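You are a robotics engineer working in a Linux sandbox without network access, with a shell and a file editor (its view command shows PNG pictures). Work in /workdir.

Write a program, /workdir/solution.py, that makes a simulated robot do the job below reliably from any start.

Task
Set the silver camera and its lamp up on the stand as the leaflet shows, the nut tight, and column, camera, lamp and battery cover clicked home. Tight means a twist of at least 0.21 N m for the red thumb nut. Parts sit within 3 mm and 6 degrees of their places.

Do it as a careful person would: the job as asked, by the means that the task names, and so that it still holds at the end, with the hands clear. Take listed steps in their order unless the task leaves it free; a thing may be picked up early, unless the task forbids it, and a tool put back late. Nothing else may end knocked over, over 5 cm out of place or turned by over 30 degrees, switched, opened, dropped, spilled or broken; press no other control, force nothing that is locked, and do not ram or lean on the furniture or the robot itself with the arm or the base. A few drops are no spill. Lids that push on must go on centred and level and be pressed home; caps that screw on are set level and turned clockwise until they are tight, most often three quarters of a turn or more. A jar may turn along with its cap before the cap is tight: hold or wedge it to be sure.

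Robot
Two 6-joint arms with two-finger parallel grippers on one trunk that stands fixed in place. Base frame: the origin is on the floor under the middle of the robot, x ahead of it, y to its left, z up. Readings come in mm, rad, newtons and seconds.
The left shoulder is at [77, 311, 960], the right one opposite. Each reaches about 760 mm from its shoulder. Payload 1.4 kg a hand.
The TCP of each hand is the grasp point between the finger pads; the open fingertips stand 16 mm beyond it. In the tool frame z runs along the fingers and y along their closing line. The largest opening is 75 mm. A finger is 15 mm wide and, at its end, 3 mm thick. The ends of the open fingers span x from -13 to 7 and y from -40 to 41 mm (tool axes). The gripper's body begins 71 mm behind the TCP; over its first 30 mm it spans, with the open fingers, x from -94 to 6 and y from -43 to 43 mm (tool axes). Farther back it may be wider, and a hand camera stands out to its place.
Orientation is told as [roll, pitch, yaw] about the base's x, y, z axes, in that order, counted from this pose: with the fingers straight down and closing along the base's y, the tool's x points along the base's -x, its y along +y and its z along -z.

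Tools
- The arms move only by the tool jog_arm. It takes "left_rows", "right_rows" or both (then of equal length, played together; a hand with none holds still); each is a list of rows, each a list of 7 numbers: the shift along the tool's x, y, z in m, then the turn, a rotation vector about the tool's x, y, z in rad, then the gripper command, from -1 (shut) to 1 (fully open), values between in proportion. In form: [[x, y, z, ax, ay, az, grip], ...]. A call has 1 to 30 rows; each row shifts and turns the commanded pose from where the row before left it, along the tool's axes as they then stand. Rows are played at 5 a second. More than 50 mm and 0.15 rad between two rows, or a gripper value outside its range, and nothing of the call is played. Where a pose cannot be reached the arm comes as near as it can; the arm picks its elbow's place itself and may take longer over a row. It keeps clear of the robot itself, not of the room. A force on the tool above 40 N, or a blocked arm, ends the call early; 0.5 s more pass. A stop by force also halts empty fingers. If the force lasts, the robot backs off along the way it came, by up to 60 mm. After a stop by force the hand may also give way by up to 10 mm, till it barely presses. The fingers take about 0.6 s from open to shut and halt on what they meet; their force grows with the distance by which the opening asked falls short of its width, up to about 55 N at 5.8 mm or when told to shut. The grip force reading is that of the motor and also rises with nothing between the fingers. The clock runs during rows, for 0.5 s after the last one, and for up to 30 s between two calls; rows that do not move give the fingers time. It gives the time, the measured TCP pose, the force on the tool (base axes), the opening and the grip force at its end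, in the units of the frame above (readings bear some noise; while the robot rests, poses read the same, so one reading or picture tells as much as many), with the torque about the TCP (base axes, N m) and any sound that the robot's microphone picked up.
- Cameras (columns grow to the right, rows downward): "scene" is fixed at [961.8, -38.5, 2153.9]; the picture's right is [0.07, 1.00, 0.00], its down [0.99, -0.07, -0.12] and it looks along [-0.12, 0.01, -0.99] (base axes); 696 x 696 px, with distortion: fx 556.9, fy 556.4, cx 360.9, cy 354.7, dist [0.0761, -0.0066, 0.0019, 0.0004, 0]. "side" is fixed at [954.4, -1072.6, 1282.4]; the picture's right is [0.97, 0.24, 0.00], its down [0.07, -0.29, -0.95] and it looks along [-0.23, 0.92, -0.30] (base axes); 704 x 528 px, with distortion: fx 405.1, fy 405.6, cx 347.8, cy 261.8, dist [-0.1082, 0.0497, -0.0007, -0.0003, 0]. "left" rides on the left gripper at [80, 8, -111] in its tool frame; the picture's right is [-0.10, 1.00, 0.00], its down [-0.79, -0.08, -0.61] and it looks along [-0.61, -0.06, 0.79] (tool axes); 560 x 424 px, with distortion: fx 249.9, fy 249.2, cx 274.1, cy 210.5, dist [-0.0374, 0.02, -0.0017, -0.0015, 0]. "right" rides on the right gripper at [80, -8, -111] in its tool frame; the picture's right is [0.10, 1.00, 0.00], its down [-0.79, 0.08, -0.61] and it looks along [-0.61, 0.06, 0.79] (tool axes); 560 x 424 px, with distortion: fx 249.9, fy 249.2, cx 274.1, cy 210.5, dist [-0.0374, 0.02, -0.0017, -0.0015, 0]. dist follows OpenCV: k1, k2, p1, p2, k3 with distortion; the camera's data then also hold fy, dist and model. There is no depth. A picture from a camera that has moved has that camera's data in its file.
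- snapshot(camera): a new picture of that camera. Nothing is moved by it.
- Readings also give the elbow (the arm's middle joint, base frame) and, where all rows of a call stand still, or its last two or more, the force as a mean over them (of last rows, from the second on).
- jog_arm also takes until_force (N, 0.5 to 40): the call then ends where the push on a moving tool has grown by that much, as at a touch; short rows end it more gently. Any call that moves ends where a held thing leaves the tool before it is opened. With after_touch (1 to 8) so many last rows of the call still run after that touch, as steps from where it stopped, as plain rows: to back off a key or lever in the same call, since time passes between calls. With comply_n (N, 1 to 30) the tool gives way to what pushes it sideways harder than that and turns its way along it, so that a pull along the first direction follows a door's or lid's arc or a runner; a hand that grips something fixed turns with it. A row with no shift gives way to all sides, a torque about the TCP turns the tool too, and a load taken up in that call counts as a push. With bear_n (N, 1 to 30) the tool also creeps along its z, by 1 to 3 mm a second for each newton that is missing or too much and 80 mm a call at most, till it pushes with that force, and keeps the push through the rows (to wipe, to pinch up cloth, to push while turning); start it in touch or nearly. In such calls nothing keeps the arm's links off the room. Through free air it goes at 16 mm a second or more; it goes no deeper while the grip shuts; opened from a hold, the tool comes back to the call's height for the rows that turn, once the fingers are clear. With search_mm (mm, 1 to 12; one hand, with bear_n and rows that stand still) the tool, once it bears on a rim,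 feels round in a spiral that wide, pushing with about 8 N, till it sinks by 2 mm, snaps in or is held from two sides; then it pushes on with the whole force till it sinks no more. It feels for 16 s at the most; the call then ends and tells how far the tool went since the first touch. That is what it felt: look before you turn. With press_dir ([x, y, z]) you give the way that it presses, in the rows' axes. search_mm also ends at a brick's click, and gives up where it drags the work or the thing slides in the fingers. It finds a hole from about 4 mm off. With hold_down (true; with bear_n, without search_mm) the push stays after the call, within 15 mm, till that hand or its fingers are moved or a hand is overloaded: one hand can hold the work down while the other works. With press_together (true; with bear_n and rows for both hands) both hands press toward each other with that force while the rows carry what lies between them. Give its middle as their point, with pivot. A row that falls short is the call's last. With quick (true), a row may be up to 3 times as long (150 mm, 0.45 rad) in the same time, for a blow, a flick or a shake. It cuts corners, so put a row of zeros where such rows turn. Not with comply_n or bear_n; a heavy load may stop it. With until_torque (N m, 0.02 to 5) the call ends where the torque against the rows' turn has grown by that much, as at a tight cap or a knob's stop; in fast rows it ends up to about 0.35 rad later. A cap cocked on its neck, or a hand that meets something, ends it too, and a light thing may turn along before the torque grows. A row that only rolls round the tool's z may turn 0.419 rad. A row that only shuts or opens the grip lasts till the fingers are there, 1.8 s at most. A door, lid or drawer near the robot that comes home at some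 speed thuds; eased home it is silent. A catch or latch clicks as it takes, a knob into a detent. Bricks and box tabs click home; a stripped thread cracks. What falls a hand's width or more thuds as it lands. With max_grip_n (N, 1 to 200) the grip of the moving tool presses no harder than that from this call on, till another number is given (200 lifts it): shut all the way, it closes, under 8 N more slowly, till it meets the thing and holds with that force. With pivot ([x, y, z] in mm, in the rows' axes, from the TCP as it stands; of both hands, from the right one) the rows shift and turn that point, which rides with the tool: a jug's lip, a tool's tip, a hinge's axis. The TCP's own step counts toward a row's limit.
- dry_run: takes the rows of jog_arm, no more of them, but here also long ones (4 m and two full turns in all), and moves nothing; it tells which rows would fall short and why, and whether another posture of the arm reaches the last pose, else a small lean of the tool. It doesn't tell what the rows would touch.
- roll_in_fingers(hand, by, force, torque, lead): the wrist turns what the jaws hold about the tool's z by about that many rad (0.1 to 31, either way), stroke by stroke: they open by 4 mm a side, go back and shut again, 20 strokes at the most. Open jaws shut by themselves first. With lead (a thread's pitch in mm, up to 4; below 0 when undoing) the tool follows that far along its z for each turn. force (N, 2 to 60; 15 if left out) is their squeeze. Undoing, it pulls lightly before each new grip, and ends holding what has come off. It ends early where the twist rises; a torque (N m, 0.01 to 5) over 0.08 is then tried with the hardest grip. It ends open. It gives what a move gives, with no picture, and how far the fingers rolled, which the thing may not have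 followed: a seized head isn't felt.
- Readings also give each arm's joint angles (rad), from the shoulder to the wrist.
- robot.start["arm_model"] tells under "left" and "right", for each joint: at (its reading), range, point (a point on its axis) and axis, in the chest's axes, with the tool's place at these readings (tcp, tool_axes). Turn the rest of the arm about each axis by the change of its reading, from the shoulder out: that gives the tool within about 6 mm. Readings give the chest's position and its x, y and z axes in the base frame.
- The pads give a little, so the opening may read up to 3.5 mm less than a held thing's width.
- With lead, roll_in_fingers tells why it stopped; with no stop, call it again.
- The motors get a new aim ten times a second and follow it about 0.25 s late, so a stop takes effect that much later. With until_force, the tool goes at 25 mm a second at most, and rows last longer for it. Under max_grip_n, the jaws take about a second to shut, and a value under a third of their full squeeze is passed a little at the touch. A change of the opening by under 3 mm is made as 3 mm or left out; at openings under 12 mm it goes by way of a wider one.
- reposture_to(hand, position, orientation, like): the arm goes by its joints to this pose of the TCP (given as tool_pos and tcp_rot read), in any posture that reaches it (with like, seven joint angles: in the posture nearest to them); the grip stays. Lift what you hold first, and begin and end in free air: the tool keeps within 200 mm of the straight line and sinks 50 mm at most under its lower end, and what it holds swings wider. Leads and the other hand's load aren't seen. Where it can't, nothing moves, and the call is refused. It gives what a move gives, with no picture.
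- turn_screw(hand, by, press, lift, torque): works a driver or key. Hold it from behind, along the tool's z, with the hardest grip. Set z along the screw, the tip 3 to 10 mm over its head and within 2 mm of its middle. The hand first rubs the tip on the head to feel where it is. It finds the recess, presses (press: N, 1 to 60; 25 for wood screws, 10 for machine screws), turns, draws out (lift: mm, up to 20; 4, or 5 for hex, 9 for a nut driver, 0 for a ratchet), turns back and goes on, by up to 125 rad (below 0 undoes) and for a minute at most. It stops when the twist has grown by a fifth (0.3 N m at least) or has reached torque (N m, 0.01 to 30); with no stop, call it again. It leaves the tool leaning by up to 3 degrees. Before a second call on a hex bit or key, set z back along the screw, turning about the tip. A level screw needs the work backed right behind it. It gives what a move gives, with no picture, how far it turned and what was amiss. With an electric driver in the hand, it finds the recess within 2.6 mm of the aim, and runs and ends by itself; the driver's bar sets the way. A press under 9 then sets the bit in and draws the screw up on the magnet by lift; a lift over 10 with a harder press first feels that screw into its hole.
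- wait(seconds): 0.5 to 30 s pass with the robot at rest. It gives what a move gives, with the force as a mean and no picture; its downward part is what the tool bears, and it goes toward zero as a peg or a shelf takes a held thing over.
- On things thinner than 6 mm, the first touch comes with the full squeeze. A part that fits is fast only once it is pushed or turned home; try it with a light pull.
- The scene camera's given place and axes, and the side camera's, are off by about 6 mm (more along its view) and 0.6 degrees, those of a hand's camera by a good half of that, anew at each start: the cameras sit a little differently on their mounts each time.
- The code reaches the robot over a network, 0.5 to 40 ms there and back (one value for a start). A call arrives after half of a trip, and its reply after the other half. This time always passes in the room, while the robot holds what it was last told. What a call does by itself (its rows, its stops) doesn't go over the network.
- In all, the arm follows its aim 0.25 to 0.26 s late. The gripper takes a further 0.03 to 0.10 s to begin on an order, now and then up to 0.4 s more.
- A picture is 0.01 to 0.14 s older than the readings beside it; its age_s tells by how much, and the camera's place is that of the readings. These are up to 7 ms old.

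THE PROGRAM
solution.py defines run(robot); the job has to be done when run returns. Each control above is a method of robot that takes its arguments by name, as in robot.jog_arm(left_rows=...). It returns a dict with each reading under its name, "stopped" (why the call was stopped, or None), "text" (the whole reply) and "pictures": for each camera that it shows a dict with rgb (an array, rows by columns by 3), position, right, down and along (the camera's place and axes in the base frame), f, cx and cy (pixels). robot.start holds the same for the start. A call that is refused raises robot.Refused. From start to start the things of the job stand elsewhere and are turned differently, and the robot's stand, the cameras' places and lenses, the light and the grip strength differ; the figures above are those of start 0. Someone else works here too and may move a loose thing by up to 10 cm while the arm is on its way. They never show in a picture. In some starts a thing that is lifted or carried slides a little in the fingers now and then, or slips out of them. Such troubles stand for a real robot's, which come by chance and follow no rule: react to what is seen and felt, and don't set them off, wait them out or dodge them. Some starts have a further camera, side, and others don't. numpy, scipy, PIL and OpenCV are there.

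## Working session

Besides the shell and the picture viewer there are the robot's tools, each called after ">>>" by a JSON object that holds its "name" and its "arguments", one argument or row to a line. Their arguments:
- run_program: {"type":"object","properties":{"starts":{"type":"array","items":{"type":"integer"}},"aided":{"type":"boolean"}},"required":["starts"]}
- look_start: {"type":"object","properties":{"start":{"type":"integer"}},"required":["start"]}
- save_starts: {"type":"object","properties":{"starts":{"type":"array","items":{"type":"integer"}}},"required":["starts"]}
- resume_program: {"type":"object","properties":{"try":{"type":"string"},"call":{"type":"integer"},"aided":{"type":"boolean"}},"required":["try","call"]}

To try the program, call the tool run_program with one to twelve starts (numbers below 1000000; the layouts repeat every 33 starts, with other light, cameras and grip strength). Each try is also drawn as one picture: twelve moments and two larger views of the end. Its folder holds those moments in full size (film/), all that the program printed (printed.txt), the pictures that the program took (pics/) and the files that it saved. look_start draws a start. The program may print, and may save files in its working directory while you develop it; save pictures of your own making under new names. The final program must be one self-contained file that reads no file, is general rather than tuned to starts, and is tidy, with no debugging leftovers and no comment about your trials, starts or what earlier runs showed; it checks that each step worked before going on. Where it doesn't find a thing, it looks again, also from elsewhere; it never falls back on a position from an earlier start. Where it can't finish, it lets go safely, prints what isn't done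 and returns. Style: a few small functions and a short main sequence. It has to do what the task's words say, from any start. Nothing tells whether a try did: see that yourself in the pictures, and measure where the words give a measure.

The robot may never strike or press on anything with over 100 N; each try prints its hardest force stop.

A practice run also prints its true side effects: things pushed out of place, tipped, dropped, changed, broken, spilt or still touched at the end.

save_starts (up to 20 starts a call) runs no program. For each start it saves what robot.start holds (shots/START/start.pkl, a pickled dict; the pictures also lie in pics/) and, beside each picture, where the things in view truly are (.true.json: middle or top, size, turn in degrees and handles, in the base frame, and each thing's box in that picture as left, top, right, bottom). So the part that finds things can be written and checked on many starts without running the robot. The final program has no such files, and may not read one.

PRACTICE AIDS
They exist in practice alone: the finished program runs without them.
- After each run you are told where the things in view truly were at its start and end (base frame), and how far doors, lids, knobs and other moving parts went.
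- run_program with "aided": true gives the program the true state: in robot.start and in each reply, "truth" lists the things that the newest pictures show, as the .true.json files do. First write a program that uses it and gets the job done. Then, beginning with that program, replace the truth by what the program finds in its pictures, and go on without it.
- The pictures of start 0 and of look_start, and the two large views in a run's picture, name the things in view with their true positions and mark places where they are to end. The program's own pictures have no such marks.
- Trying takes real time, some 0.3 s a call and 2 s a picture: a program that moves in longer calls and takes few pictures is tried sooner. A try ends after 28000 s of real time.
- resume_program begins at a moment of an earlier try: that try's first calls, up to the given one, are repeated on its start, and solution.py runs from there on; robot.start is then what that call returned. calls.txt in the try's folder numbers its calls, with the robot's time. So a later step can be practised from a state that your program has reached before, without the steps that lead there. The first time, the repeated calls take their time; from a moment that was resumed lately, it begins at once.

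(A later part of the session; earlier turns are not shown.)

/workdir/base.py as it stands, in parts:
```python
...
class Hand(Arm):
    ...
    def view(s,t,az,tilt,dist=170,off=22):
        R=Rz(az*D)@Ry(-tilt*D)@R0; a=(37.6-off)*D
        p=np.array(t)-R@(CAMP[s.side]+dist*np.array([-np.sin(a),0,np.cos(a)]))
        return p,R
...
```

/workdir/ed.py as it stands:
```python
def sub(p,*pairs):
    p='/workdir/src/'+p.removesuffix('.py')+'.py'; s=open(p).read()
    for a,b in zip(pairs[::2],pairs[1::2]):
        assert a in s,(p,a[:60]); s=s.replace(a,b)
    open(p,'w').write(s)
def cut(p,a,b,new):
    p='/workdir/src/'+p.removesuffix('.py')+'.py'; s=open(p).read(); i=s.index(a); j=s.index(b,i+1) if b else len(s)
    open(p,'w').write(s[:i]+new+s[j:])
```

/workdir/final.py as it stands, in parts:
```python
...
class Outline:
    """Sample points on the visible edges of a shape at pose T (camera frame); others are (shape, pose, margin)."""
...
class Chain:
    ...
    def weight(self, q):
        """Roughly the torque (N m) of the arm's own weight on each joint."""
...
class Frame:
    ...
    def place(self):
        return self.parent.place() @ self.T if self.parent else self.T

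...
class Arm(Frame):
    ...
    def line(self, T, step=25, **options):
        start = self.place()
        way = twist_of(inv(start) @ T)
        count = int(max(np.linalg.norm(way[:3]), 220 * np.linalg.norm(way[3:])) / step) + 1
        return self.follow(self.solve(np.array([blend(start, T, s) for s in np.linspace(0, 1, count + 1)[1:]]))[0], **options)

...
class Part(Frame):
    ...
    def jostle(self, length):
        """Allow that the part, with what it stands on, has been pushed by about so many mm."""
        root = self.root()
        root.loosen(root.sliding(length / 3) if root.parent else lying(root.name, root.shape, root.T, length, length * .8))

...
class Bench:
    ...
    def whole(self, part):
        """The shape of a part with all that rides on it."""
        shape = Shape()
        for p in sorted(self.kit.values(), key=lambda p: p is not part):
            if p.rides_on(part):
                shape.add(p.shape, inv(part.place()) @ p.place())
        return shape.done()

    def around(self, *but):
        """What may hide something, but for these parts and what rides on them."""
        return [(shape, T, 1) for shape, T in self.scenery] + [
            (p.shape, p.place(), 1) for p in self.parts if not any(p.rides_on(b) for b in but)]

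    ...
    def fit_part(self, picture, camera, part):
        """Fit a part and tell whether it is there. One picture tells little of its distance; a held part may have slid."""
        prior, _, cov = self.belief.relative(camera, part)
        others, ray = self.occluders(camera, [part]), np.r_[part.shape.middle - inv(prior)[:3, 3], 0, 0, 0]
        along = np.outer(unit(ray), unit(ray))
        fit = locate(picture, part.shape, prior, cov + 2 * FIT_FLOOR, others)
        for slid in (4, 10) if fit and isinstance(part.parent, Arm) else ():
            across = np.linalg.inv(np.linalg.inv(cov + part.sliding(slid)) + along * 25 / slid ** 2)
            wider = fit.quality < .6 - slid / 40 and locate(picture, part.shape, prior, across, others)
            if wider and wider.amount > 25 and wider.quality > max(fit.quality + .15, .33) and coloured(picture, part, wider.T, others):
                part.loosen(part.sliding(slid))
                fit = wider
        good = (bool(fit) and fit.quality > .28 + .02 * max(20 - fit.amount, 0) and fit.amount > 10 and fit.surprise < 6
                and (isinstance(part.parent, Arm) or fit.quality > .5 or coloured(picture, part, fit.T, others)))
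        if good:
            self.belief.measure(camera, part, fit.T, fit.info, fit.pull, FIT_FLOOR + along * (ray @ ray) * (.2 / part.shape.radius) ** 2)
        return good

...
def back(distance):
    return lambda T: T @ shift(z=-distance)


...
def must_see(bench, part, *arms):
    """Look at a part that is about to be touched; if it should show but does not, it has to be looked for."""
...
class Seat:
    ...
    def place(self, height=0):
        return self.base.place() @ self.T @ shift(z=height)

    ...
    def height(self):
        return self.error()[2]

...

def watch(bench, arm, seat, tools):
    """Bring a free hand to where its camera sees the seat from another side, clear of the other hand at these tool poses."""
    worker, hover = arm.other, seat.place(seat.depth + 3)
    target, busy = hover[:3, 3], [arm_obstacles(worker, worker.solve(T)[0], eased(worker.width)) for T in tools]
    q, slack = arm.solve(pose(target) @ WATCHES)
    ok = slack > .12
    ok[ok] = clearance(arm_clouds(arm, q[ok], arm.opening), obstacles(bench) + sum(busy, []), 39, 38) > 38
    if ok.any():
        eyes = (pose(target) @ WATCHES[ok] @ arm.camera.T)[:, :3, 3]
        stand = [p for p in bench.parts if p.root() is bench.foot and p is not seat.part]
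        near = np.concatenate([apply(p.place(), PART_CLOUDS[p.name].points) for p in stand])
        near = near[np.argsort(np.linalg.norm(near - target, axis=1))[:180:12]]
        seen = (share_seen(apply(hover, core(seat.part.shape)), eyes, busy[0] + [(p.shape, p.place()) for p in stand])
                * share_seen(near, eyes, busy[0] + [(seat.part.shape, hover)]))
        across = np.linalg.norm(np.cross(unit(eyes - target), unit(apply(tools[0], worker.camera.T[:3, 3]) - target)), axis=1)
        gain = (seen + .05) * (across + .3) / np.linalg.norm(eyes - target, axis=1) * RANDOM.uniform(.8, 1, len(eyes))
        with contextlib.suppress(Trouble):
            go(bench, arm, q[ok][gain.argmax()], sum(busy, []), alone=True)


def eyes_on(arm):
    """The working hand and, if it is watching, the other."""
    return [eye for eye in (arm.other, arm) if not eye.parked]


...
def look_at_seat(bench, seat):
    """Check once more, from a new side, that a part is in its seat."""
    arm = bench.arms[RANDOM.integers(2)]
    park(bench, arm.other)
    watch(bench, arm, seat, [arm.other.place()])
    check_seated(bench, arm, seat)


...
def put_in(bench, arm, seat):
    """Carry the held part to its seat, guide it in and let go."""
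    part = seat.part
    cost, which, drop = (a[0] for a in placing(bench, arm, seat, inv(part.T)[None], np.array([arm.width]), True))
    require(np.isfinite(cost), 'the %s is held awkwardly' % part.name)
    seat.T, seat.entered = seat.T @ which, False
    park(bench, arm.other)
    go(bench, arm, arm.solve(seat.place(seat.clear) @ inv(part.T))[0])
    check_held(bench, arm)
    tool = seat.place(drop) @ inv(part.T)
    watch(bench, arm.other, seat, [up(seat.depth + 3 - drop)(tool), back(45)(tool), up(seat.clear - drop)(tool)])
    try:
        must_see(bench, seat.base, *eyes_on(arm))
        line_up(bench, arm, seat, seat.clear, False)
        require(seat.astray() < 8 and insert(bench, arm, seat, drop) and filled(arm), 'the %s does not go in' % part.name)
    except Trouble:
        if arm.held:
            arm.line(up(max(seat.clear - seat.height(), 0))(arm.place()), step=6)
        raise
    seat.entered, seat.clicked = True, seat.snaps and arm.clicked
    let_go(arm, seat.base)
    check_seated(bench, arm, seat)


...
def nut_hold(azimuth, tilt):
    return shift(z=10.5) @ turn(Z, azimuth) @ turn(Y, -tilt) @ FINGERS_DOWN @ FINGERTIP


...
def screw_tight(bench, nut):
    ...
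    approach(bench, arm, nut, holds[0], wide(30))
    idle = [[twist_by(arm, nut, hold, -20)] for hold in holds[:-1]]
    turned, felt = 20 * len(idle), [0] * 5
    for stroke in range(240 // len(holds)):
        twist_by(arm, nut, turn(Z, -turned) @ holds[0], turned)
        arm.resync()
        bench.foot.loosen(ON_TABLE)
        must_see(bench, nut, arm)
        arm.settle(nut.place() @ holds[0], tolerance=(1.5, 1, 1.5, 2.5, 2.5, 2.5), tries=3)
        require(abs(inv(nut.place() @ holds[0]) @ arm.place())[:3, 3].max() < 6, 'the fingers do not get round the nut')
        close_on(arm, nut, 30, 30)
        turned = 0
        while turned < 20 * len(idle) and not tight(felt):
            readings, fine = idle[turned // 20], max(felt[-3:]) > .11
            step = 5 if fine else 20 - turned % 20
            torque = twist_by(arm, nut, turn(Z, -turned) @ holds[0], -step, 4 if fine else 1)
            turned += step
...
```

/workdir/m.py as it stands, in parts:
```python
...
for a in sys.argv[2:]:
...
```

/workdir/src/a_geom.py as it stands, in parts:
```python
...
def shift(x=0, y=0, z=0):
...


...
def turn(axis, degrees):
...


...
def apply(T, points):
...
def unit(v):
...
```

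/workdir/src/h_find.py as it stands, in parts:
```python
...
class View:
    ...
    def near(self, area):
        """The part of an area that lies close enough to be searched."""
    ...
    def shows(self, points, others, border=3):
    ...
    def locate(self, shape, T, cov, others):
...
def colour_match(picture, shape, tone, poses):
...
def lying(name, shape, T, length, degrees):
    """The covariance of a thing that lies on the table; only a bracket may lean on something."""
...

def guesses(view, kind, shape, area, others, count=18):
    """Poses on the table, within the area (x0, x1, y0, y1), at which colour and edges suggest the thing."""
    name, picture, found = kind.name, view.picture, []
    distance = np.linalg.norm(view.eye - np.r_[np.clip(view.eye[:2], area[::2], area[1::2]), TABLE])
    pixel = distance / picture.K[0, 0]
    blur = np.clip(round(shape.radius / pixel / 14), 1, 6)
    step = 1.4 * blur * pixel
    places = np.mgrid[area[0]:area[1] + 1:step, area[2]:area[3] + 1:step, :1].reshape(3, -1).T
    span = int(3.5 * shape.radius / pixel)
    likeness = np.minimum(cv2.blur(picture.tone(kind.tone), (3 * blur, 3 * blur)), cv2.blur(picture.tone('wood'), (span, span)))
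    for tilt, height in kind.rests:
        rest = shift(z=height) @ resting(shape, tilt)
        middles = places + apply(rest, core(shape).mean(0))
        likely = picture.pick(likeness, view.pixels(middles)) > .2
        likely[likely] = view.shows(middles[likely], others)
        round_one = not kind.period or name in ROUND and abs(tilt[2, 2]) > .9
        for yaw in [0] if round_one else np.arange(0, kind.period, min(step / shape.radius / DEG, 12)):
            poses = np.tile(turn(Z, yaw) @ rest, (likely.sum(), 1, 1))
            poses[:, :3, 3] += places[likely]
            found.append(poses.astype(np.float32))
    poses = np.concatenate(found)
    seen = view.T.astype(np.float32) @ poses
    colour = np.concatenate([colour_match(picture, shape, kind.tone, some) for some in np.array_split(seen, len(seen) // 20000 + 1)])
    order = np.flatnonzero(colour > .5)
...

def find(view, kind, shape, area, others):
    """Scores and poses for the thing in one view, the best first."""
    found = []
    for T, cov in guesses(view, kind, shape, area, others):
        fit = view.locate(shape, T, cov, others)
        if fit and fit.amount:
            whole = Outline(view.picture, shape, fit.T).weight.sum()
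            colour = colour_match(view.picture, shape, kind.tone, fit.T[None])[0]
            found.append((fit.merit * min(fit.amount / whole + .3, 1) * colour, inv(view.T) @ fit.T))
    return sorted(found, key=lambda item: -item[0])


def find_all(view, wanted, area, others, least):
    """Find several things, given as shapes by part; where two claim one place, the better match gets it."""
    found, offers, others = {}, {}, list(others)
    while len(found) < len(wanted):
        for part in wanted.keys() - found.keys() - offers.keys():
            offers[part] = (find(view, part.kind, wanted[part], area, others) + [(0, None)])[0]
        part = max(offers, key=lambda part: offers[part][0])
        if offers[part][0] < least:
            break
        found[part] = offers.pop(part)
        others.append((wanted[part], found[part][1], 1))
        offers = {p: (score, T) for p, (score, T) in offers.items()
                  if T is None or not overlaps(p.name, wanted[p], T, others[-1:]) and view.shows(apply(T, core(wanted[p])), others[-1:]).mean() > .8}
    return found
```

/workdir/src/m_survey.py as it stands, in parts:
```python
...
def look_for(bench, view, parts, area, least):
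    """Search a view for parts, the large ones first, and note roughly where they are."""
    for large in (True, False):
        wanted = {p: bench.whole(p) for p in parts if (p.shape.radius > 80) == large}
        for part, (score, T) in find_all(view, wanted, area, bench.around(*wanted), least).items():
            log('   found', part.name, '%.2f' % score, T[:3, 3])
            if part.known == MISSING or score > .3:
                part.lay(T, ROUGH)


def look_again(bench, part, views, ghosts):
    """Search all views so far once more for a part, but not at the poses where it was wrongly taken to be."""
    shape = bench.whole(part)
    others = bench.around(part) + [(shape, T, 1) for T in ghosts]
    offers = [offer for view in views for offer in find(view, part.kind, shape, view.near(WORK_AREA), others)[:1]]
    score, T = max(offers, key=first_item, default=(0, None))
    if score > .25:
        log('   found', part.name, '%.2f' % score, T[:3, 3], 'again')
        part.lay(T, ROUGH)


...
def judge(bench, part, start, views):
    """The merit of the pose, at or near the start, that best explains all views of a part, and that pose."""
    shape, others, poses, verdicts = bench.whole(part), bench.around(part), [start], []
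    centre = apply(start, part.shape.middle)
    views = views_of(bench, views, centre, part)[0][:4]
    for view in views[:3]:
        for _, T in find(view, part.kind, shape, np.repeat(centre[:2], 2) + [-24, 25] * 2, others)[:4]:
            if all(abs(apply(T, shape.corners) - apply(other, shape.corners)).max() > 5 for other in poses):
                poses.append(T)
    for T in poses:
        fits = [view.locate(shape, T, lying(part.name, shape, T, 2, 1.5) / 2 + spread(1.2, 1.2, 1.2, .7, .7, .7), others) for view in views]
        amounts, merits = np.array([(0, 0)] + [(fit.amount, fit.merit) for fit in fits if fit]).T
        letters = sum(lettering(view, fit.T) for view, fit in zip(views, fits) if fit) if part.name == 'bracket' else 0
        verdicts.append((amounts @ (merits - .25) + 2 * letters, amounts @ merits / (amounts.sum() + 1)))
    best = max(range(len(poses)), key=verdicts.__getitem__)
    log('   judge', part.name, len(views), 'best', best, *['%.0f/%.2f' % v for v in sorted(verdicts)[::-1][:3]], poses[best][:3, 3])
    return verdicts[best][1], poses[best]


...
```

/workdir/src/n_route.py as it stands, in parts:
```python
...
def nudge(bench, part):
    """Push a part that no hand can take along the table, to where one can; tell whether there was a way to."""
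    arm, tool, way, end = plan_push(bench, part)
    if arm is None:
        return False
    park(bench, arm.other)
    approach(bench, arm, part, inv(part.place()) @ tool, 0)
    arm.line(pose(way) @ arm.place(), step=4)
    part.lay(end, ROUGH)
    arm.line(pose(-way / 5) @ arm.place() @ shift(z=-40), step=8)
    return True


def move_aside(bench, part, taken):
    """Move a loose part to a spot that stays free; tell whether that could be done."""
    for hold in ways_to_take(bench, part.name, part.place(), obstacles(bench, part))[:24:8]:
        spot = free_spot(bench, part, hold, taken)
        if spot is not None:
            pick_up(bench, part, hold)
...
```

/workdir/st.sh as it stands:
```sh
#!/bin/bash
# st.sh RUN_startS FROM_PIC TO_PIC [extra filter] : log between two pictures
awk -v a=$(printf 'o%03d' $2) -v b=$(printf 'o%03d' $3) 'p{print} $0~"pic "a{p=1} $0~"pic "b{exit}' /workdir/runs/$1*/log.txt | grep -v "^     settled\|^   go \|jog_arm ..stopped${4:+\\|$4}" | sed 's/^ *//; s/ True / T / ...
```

View /workdir/v/a.png

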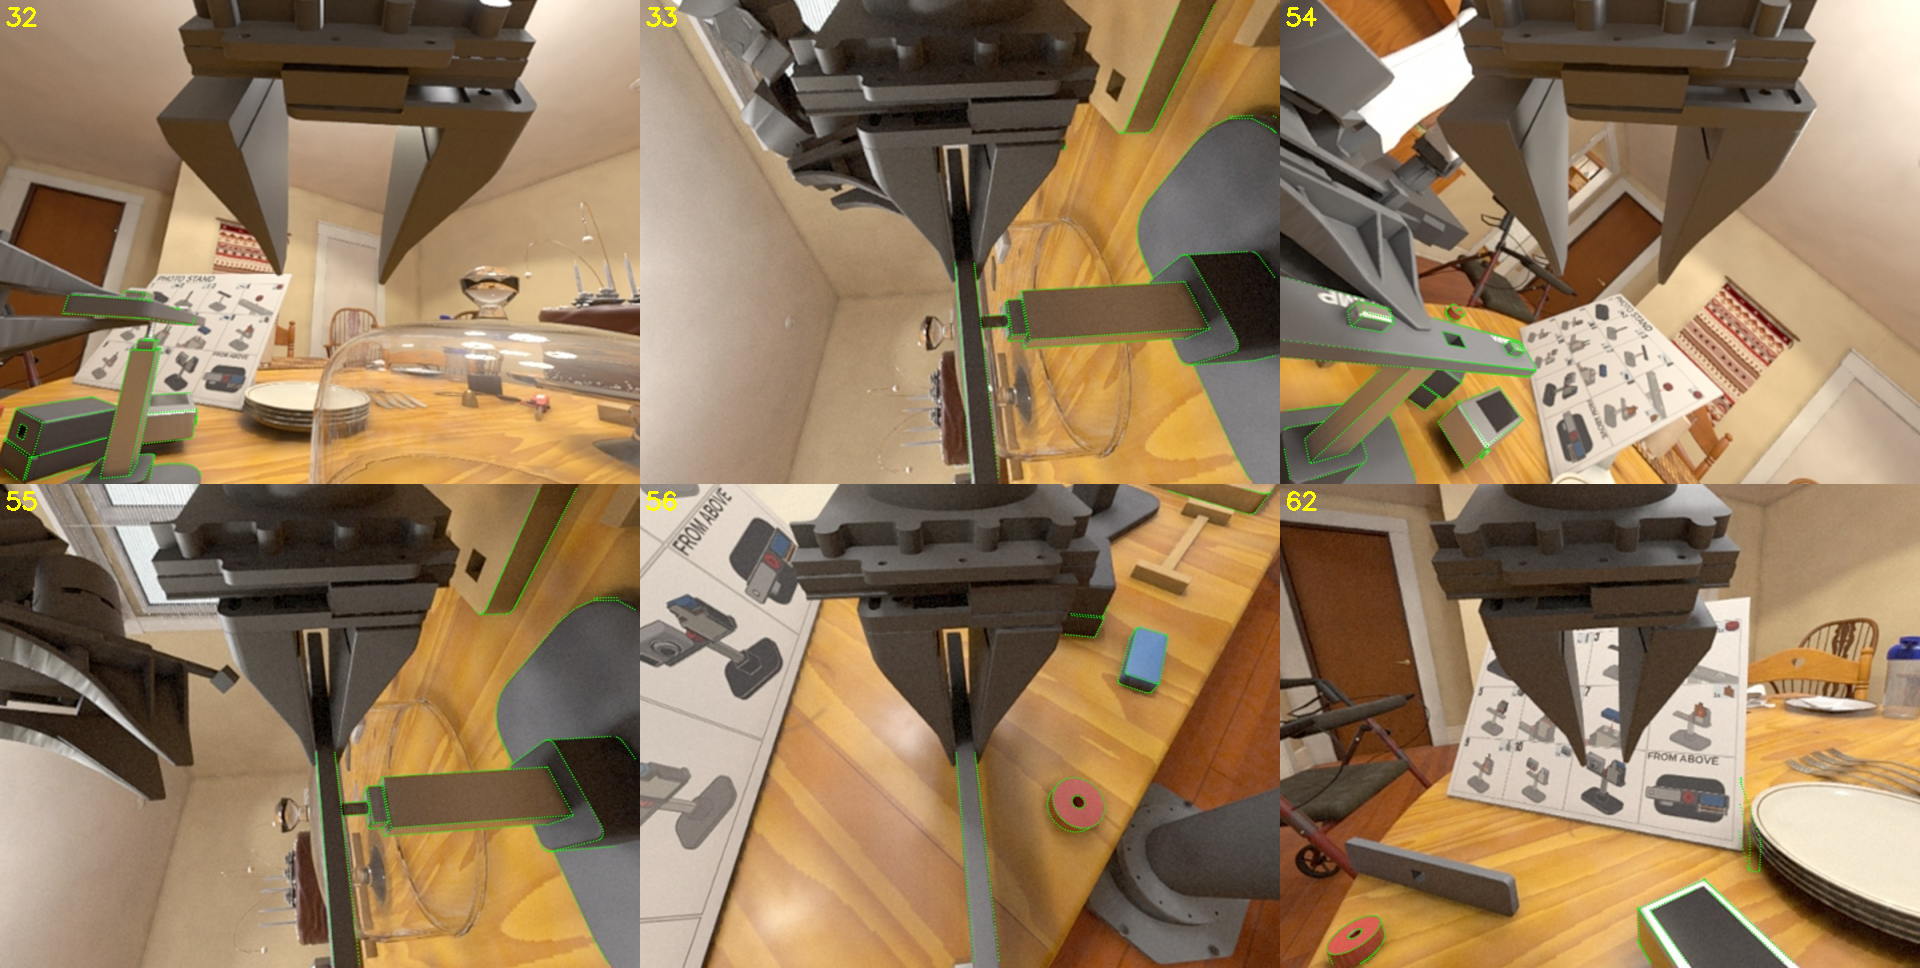

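```bash
cd /workdir && python - <<'E'
from ed import *
sub('i_world',"wider = fit.quality < .6 - slid / 40","wider = fit.merit < .6 - slid / 40","wider.quality > max(fit.quality + .15, .33)","wider.quality > max(fit.merit + .15, .33)")
sub('h_find','def guesses(view, kind, shape, area, others, count=18):','def guesses(view, kind, shape, area, others, ghosts, count=18):',
'''        likely[likely] = view.shows(middles[likely], others)
''','''        for T in ghosts:
            likely &= np.linalg.norm((middles - apply(T, shape.middle))[:, :2], axis=1) > 12 + shape.radius / 4
        likely[likely] = view.shows(middles[likely], others)
''')
cut('h_find','def find(view','def find_all','''def showing(view, shape, fit):
    """Next to 1 if a fit rests on most of the shape's outline, less if much of it is hidden."""
    return min(fit.amount / Outline(view.picture, shape, fit.T).weight.sum() + .3, 1)


def rate(view, kind, shape, T, cov, others):
    """The score and the pose of the thing's best fit near T."""
    fit = view.locate(shape, T, cov, others)
    if not (fit and fit.amount):
        return 0, T
    return fit.merit * showing(view, shape, fit) * colour_match(view.picture, shape, kind.tone, fit.T[None])[0], inv(view.T) @ fit.T


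def find(view, kind, shape, area, others, ghosts=()):
    """Scores and poses for the thing in one view, the best first, but none at the poses that have proved wrong."""
    found = [rate(view, kind, shape, T, cov, others) for T, cov in guesses(view, kind, shape, area, others, ghosts)]
    return sorted((item for item in found if item[0] > 0), key=first_item, reverse=True)


''')
sub('m_survey','''        for part, (score, T) in find_all(view, wanted, area, bench.around(*wanted), least).items():
            log('   found', part.name, '%.2f' % score, T[:3, 3])
            if part.known == MISSING or score > .3:
''','''        others = bench.around(*wanted)
        for part, (score, T) in find_all(view, wanted, area, others, least).items():
            log('   found', part.name, '%.2f' % score, T[:3, 3])
            shape, old = wanted[part], part.place()
            if part.known == MISSING or score > .1 + max(rate(view, part.kind, shape, old, lying(part.name, shape, old, 3, 2), others)[0], .2):
''','''    shape = bench.whole(part)
    others = bench.around(part) + [(shape, T, 1) for T in ghosts]
''','''    shape, others = bench.whole(part), bench.around(part)
''','view.near(WORK_AREA), others)[:1]]','view.near(WORK_AREA), others, ghosts)[:1]]',
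'''        verdicts.append((amounts @ (merits - .25) + 2 * letters, amounts @ merits / (amounts.sum() + 1)))
''','''        shown = max((showing(view, shape, fit) for view, fit in zip(views, fits) if fit and fit.amount), default=0)
        verdicts.append((amounts @ (merits - .25) + 2 * letters, shown * amounts @ merits / (amounts.sum() + 1)))
''')
sub('o_fit','shift(z=10.5) @ turn(Z, azimuth)','shift(z=13) @ turn(Z, azimuth)','tolerance=(1.5, 1, 1.5, 2.5, 2.5, 2.5), tries=3)','tolerance=(1.5, 1, 1.5, 2.5, 2.5, 2.5), tries=5)',
'''def watch(bench, arm, seat, tools):
    """Bring a free hand to where its camera sees the seat from another side, clear of the other hand at these tool poses."""
    worker, hover = arm.other, seat.place(seat.depth + 3)
''','''def watch(bench, arm, seat, drop=0):
    """Bring a free hand to where its camera sees the seat from another side, clear of all that the other hand will do there."""
    worker, hover = arm.other, seat.place(seat.depth + 3)
    tools = [worker.place()]
    if worker.held is seat.part:
        tools = [T @ inv(seat.part.T) for T in (hover, seat.place(seat.clear))] + [back(45)(seat.place(drop) @ inv(seat.part.T))]
''','''RANDOM.uniform(.8, 1, len(eyes))
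''','''RANDOM.uniform(.8, 1, len(eyes))
        if seat.part.name == 'bracket':
            gain *= unit(eyes - target)[:, 2].clip(.1, .4)
''','watch(bench, arm, seat, [arm.other.place()])','watch(bench, arm, seat)',
'''    tool = seat.place(drop) @ inv(part.T)
    watch(bench, arm.other, seat, [up(seat.depth + 3 - drop)(tool), back(45)(tool), up(seat.clear - drop)(tool)])
''','''    watch(bench, arm.other, seat, drop)
''','''            return True
    return inside
''','''            return True
        if attempt < 3 and seat.height() > seat.depth + 5:
            arm.line(seat.place(seat.clear) @ inv(seat.part.T), step=6)
            watch(bench, arm.other, seat, drop)
            seat.part.jostle(9)
            must_see(bench, seat.base, *eyes_on(arm))
    return inside
''')
E
W=130 ./st.sh 062_start95 124 134 "fit \(foot\|col\|bra\|nut\|bat\|fil\|dif\|lamp\)\|group\|lower" | head -64
```

```text
fit cover T q 0.65 n 75 s 0.7 [0 0.1 0.1 0 0 0]
pic o125 call 851
lined 11.0 [-0.3 0 9.9 0 -0.6 0.2] [0.3 0.2 0.2]
feel 0 [-0.6 -0.9 5.0 0.1 0.7 0.1] [1.2 0.1 3.7]
slide [-0.6 -0.9 5.0 0.1 0.7 0.1] [1.2 0.1 3.7]
slide [-0.5 -0.9 4.7 0 0.4 0.1] [-5.1 2.3 3.7]
slide [-0.6 -1.1 4.9 0 0.4 0.1] [-4.4 2.0 3.9]
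slide [0 -0.6 4.7 -0.2 0.2 0] [-7.3 1.9 3.4]
slide [-0.3 -0.7 5.0 -0.2 0.3 0.1] [-4.5 -0.7 4.9]
slide [0.5 -0.4 4.9 -0.1 0.3 0] [-1.5 0.6 5.6]
slide [-1.7 -0.9 4.9 0 0.3 0.2] [2.0 -2.8 6.7]
slide [0.1 -0.2 4.7 0 0.3 0] [-2.4 0 5.8]
slide [-0.1 -0.3 4.5 0 0.3 0] [-5.1 1.3 7.7]
press 18 [-3.0 0.7 1.6] [0.1 -0.6 4.8 -0.1 0.4 0.1]
press 23 [0.3 0.5 1.2] [-1.0 -1.1 4.7 -0.1 0.4 0.2]
fit cover T q 0.71 n 70 s 0.2 [0.1 0 0 0 0 0]
pic o126 call 869
fit cover T q 0.67 n 75 s 0.5 [0 0 0.1 0 0 0]
pic o127 call 870
lined 11.0 [0.2 -0.8 10.4 -0.2 0.1 0] [0.3 0.2 0.2]
feel 0 [0.1 0.1 4.8 0.2 0.5 0] [-3.8 1.1 4.5]
slide [0.1 0.1 4.8 0.2 0.5 0] [-3.8 1.1 4.5]
slide [-0.4 0.1 4.8 -0.1 0 0] [-2.2 0.4 3.7]
slide [0.6 0.4 5.5 0.1 0.7 0] [2.2 -2.1 5.6]
slide [0.1 0.3 5.3 0.2 0.6 0] [1.6 -0.5 3.7]
slide [0.2 0.2 5.3 0.2 0.6 0] [-0.4 -1.9 4.3]
slide [0.4 0.3 5.3 0.2 0.6 0] [-0.3 -0.5 3.8]
slide [0.2 0.3 4.3 -0.5 -0.2 -0.1] [-2.8 0.4 5.5]
press 18 [0.7 0.2 1.5] [0.4 0.4 4.3 -0.8 -0.1 -0.2]
press 23 [-1.2 0.6 -0.1] [-0.4 0.1 4.4 -0.8 -0.1 -0.1]
press 27 [-0.2 1.5 1.1] [-0.2 0.3 4.3 -0.9 -0.1 -0.2]
fit cover T q 0.74 n 46 s 0.3 [0 0.1 0.3 0 0.1 0]
pic o128 call 890
fit cover T q 0.73 n 75 s 0.8 [0 0.2 0 0 0 -0.2]
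pic o129 call 891
lined 11.0 [0.7 -0.1 10.9 0.3 -0.2 -0.5] [0.5 0.5 0.7]
feel 0 [0.4 -0.2 4.5 0.1 0.4 0] [-2.3 1.2 3.5]
slide [0.4 -0.2 4.5 0.1 0.4 0] [-2.3 1.2 3.5]
press 18 [3.8 -0.3 2.4] [0.4 -0.2 4.8 -0.5 0.3 -0.1]
press 23 [1.0 -0.3 1.7] [0.3 -0.1 4.7 -0.6 0.3 -0.1]
press 27 [0.2 -0.2 2.4] [-0.7 -0.5 4.6 -0.7 0.4 0]
STOP stopped in row 11 (right hand): the arm was blocked (hand on something outside); the commanded pose is now the measured one [
fit cover T q 0.71 n 45 s 0.6 [0.1 0 0.7 0 0.5 0]
pic o130 call 905
fit cover T q 0.71 n 76 s 0.5 [0 0.1 0 0 0 -0.1]
pic o131 call 906
lined 11.0 [-0.1 -0.3 9.8 -0.3 -0.4 0.3] [0.6 0.5 0.7]
feel 0 [0.5 0 4.4 -0.3 0.6 -0.3] [6.4 -0.6 6.5]
slide [0.5 0 4.4 -0.3 0.6 -0.3] [6.4 -0.6 6.5]
press 18 [2.8 -1.0 5.1] [-0.3 -0.5 4.5 -0.4 0.9 -0.2]
press 23 [2.4 -0.8 3.9] [-0.1 -0.4 4.6 -0.6 1.1 -0.3]
STOP stopped in row 12 (right hand): the arm was blocked (hand on something outside); the commanded pose is now the measured one [
fit cover T q 0.57 n 89 s 0.4 [0 0.1 1.1 -0.3 -0.2 -0.8]
pic o132 call 927
fit cover T q 0.60 n 97 s 0.9 [-0.4 -0.5 0 0 0.3 0.2]
pic o133 call 928
seated cover [True, True] [-0.4 -0.3 1.1 -0.3 0.1 -0.6]
TROUBLE the cover is not home call 928
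ROUTE cover 1.00 right 58.0 [0 4.0 12.8] [0 1.0 -0.3]
fit cover T q 0.46 n 103 s 2.3 [0.1 0.4 -0.6 0.5 0 0]
pic o134 call 935
```

```bash
cd /workdir && W=130 ./st.sh 062_start95 133 150 "fit \|group\|lower" | grep -v ^pic | head -24; grep -n "click" runs/062_start95/log.txt | cut -c1-110; grep "ROUTE cover" runs/06[2]*/log.txt runs/05[78]*/log.txt | cut -c6-; rm -f v/a.png; python m.py 062_start95 130:560,560,500 131:560,560,500 132:560,560,500 133:560,560,500
```

```text
seated cover [True, True] [-0.4 -0.3 1.1 -0.3 0.1 -0.6]
TROUBLE the cover is not home call 928
ROUTE cover 1.00 right 58.0 [0 4.0 12.8] [0 1.0 -0.3]
at grip 26 [1.2 -0.7 -0.5 0 0.2 0.3] [-1.8 -1.8 -1.4]
gripped cover 57.2 52.6 [-2.2 -1.2 -0.2]
watch 163 seen 0.88 across 0.99 [-39.0 230.3 -18.1]
lined 28 [-0.2 -0.7 27.3 0 0.2 0.2] [0.5 0.5 0.7]
lined 19.16343643106444 [0.5 0 17.7 -0.2 -0.1 0.2] [0.7 0.6 0.9]
lined 11.0 [-0.1 -0.3 11.0 0.9 0.1 0.2] [0.2 0.2 0.1]
slide [0 0 1.6 0.3 0.2 -0.1] [-0.6 1.3 2.3]
[963] jog_arm ['heard: snap']
press 18 [-1.8 -0.2 1.5] [-0.3 0.2 -0.1 0.2 0.1 0]
seated cover [True, True] [0 -0.1 -1.1 -0.1 0 0.3]
CHECKPOINT 062_95_8 call 968
==== STEP 8 call 968 02:17:08 MB 641
ROUTE filter 1.33 right 21 [0 -3.0 73.0] [0 0.7 -0.7]
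at grip 16 [1.0 -0.5 0.2 0 0 -0.2] [-0.8 -0.1 -0.9]
gripped filter 21.0 53.2 [-1.8 -0.3 0.2]
watch 234 seen 1.00 across 0.99 [14.4 229.3 77.0]
SLID filter 4 0.47 -> 0.69 [0 -0.7 -0.3 -2.0 0 0]
lined 95 [0.4 -0.3 93.7 -0.3 0.1 -0.2] [0.9 0.8 1.0]
lined 82.68047177727959 [-0.5 -0.4 81.5 -0.3 0.1 -0.2] [1.0 0.9 1.0]
lined 71.6902358886398 [0.3 0.9 72.1 -0.1 -0.5 0.4] [1.1 0.9 1.0]
062_start92/log.txt:ROUTE cover 1.08 right 58.0 [0.0 0.0 12.8] [0.0 0.6 -0.8]
062_start93/log.txt:ROUTE cover 2.80 left 26.0 [-5.0 0.0 11.3] [-0.1 0.0 -1.0] right 58.0 [0.0 0.0 11.3] [0.0 1.0 0.0]
062_start95/log.txt:ROUTE cover 3.03 left 58.0 [0.0 0.0 12.8] [0.0 0.1 -1.0] right 26.0 [16.0 -0.0 11.3] [-0.9 0.0 -0.4]
062_start95/log.txt:ROUTE cover 1.00 right 58.0 [0.0 4.0 12.8] [0.0 1.0 -0.3]
062_start96/log.txt:ROUTE cover 2.86 right 26.0 [0.0 0.0 9.3] [0.5 -0.0 -0.9] left 58.0 [0.0 0.0 12.8] [-0.0 -1.0 0.1]
062_start97/log.txt:ROUTE cover 1.13 right 26.0 [0.0 -0.0 11.3] [0.7 -0.0 -0.7]
062_start98/log.txt:ROUTE cover 1.51 right 26.0 [5.0 -0.0 11.3] [0.7 -0.0 -0.7]
057_start70/log.txt:ROUTE cover 2.23 left 26.0 [0.0 0.0 11.3] [-0.1 0.0 -1.0] right 58.0 [-0.0 -4.0 12.8] [0.0 1.0 0.0]
057_start70/log.txt:ROUTE cover 2.37 right 58.0 [1.2 -6.6 15.2] [-0.1 0.6 -0.8] left 26.0 [5.0 -0.0 9.3] [0.3 -0.0 1.0] right 58.0 [0.0 4.0 12.8] [0.0 1.0 0.0]
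057_start70/log.txt:ROUTE cover 2.46 right 58.0 [1.0 -6.0 14.1] [-0.1 0.4 -0.9] left 26.0 [5.0 0.0 9.3] [0.8 0.0 0.6] right 58.0 [0.0 -4.0 12.8] [0.0 -1.0 0.0]
057_start70/log.txt:ROUTE cover 2.36 right 58.0 [0.6 -2.5 12.5] [-0.1 0.5 -0.9] left 26.0 [5.0 -0.0 11.3] [0.3 -0.0 1.0] right 58.0 [0.0 -4.0 12.8] [0.0 -1.0 0.0]
057_start70/log.txt:ROUTE cover 2.39 right 58.0 [0.4 -1.1 11.4] [-0.1 0.5 -0.9] left 26.0 [-5.0 0.0 11.3] [-0.7 0.0 0.7] right 58.0 [0.0 4.0 12.8] [0.0 1.0 -0.1]
057_start70/log.txt:ROUTE cover 2.41 right 58.0 [0.3 -0.1 11.0] [-0.1 0.5 -0.9] left 26.0 [5.0 0.0 11.3] [0.1 0.0 1.0] right 58.0 [-0.0 -4.0 11.3] [-0.0 -1.0 0.0]
057_start70/log.txt:ROUTE cover 2.45 right 58.0 [0.2 1.3 10.1] [-0.1 0.5 -0.9] left 26.0 [5.0 -0.0 9.3] [0.8 -0.0 0.6] right 58.0 [0.0 -4.0 12.8] [0.0 -1.0 0.0]
057_start70/log.txt:ROUTE cover 2.48 right 58.0 [0.2 1.2 10.3] [-0.1 0.5 -0.9] left 26.0 [5.0 0.0 11.3] [0.4 0.0 0.9] right 58.0 [-0.0 -4.0 12.8] [-0.0 -0.9 -0.4]
057_start73/log.txt:ROUTE cover 1.28 left 58.0 [0.0 4.0 12.8] [0.0 0.7 -0.7]
057_start74/log.txt:ROUTE cover 1.64 left 58.0 [-0.0 -4.0 12.8] [-0.0 -0.7 -0.7]
057_start75/log.txt:ROUTE cover 1.08 right 58.0 [0.0 0.0 12.8] [0.0 -0.6 -0.8]
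057_start76/log.txt:ROUTE cover 1.15 right 26.0 [-5.0 0.0 11.3] [-0.7 0.0 -0.7]
057_start77/log.txt:ROUTE cover 1.09 right 58.0 [0.0 0.0 12.8] [0.0 -0.7 -0.7]
058_start79/log.txt:ROUTE cover 1.06 left 58.0 [0.0 0.0 12.8] [-0.0 -0.4 -0.9]
058_start80/log.txt:ROUTE cover 2.21 left 26.0 [0.0 -0.0 11.3] [-0.1 0.0 -1.0] right 58.0 [0.0 4.0 11.3] [-0.0 -1.0 0.0]
058_start82/log.txt:ROUTE cover 1.90 left 26.0 [16.0 0.0 9.3] [0.6 0.0 -0.8]
058_start83/log.txt:ROUTE cover 1.07 left 58.0 [0.0 0.0 12.8] [-0.0 -0.6 -0.8]
058_start85/log.txt:ROUTE cover 2.22 left 26.0 [0.0 -0.0 11.3] [0.1 -0.0 -1.0] right 58.0 [0.0 -4.0 11.3] [0.0 1.0 0.0]
058_start87/log.txt:ROUTE cover 1.34 left 58.0 [0.0 0.0 12.8] [0.0 -0.7 -0.7]
```

View /workdir/v/a.png

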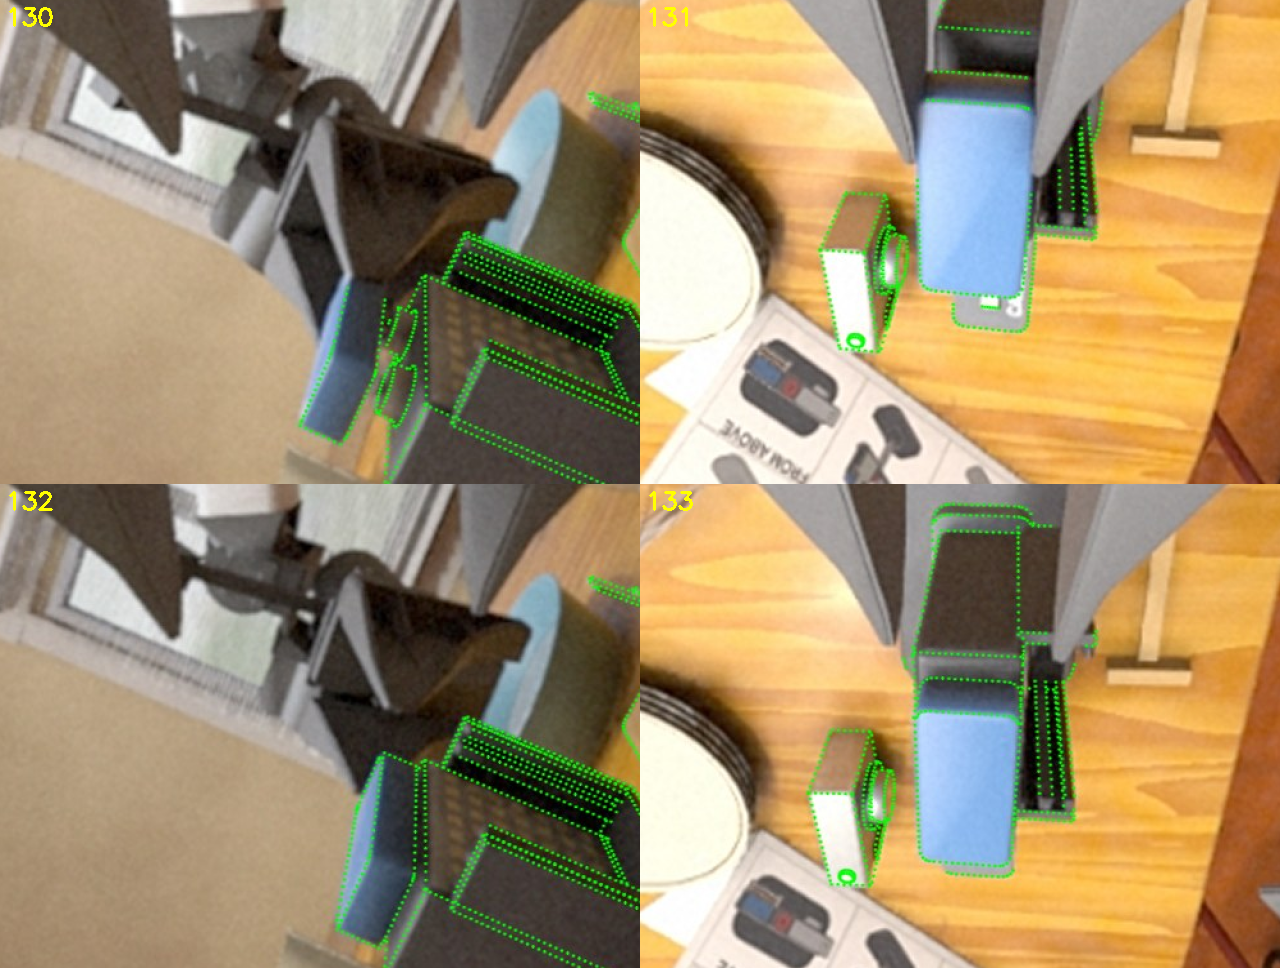

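```bash
cd /workdir && awk '/STEP 8/{p=1} /STEP 9/{p=0} p' runs/062_start97/log.txt | grep "ROUTE\|watch\|lined 6\|feel\|slide\|TROUB\|SLID\|fit filter F\|seated" | sed 's/^ *//; s/\(\.[0-9]\)[0-9]*/\1/g; s/-0\.0/0/g; s/0\.0/0/g' | cut -c1-90 | head -50
```

```text
ROUTE filter 1.3 right 21 [0 -3.0 73.0] [0 0.7 -0.7]
watch 159 seen 1.0 across 0.9 [53.2 249.4 74.2]
SLID filter 4 0.3 -> 0.6 [0 -10 -0.4 -2.5 0 0.3]
lined 69.7 [-1.8 4.8 78.8 2.4 2.1 -0.3] [1.2 1.0 1.0]
lined 69.7 [-1.7 5.2 78.8 2.5 1.8 0.5] [1.2 1.0 1.0]
lined 69.7 [-2.1 5.5 78.6 3.1 1.6 -0.1] [1.2 1.0 1.0]
lined 69.7 [-2.9 5.4 78.4 2.9 1.5 0.1] [1.2 1.0 1.0]
lined 69.5 [-2.4 5.9 78.3 3.1 1.2 -0.2] [1.2 1.0 1.0]
lined 69.5 [-1.9 6.3 78.6 3.0 1.6 0.2] [1.2 1.0 1.0]
TROUBLE the filter does not go in call 810
ROUTE filter 0.9 right 21 [0.5 1.3 71.9] [0 0.7 -0.7]
watch 175 seen 1.0 across 0.9 [53.2 249.4 74.1]
SLID filter 4 0.3 -> 0.6 [-0.1 -7.5 0.6 -1.4 0 0.2]
SLID filter 4 0.4 -> 0.7 [0 2.9 -0.9 -4.7 0.2 -0.4]
lined 60.7 [1.3 0.7 62.1 -2.0 -0.7 -0.3] [0.8 0.7 0.7]
slide [-0.6 -0.1 47.8 -0.1 0.1 0.1] [2.2 2.1 1.4]
slide [0 0.6 37.4 -0.1 0 0] [3.9 3.5 3.0]
slide [0.6 0 25.9 -0.1 -0.2 0] [4.1 3.4 2.6]
slide [0.4 -0.6 11.5 -0.2 -0.1 0.1] [3.8 1.5 1.7]
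seated filter [True, True] [-0.1 1.0 0.8 0.8 0.1 0.3]
```

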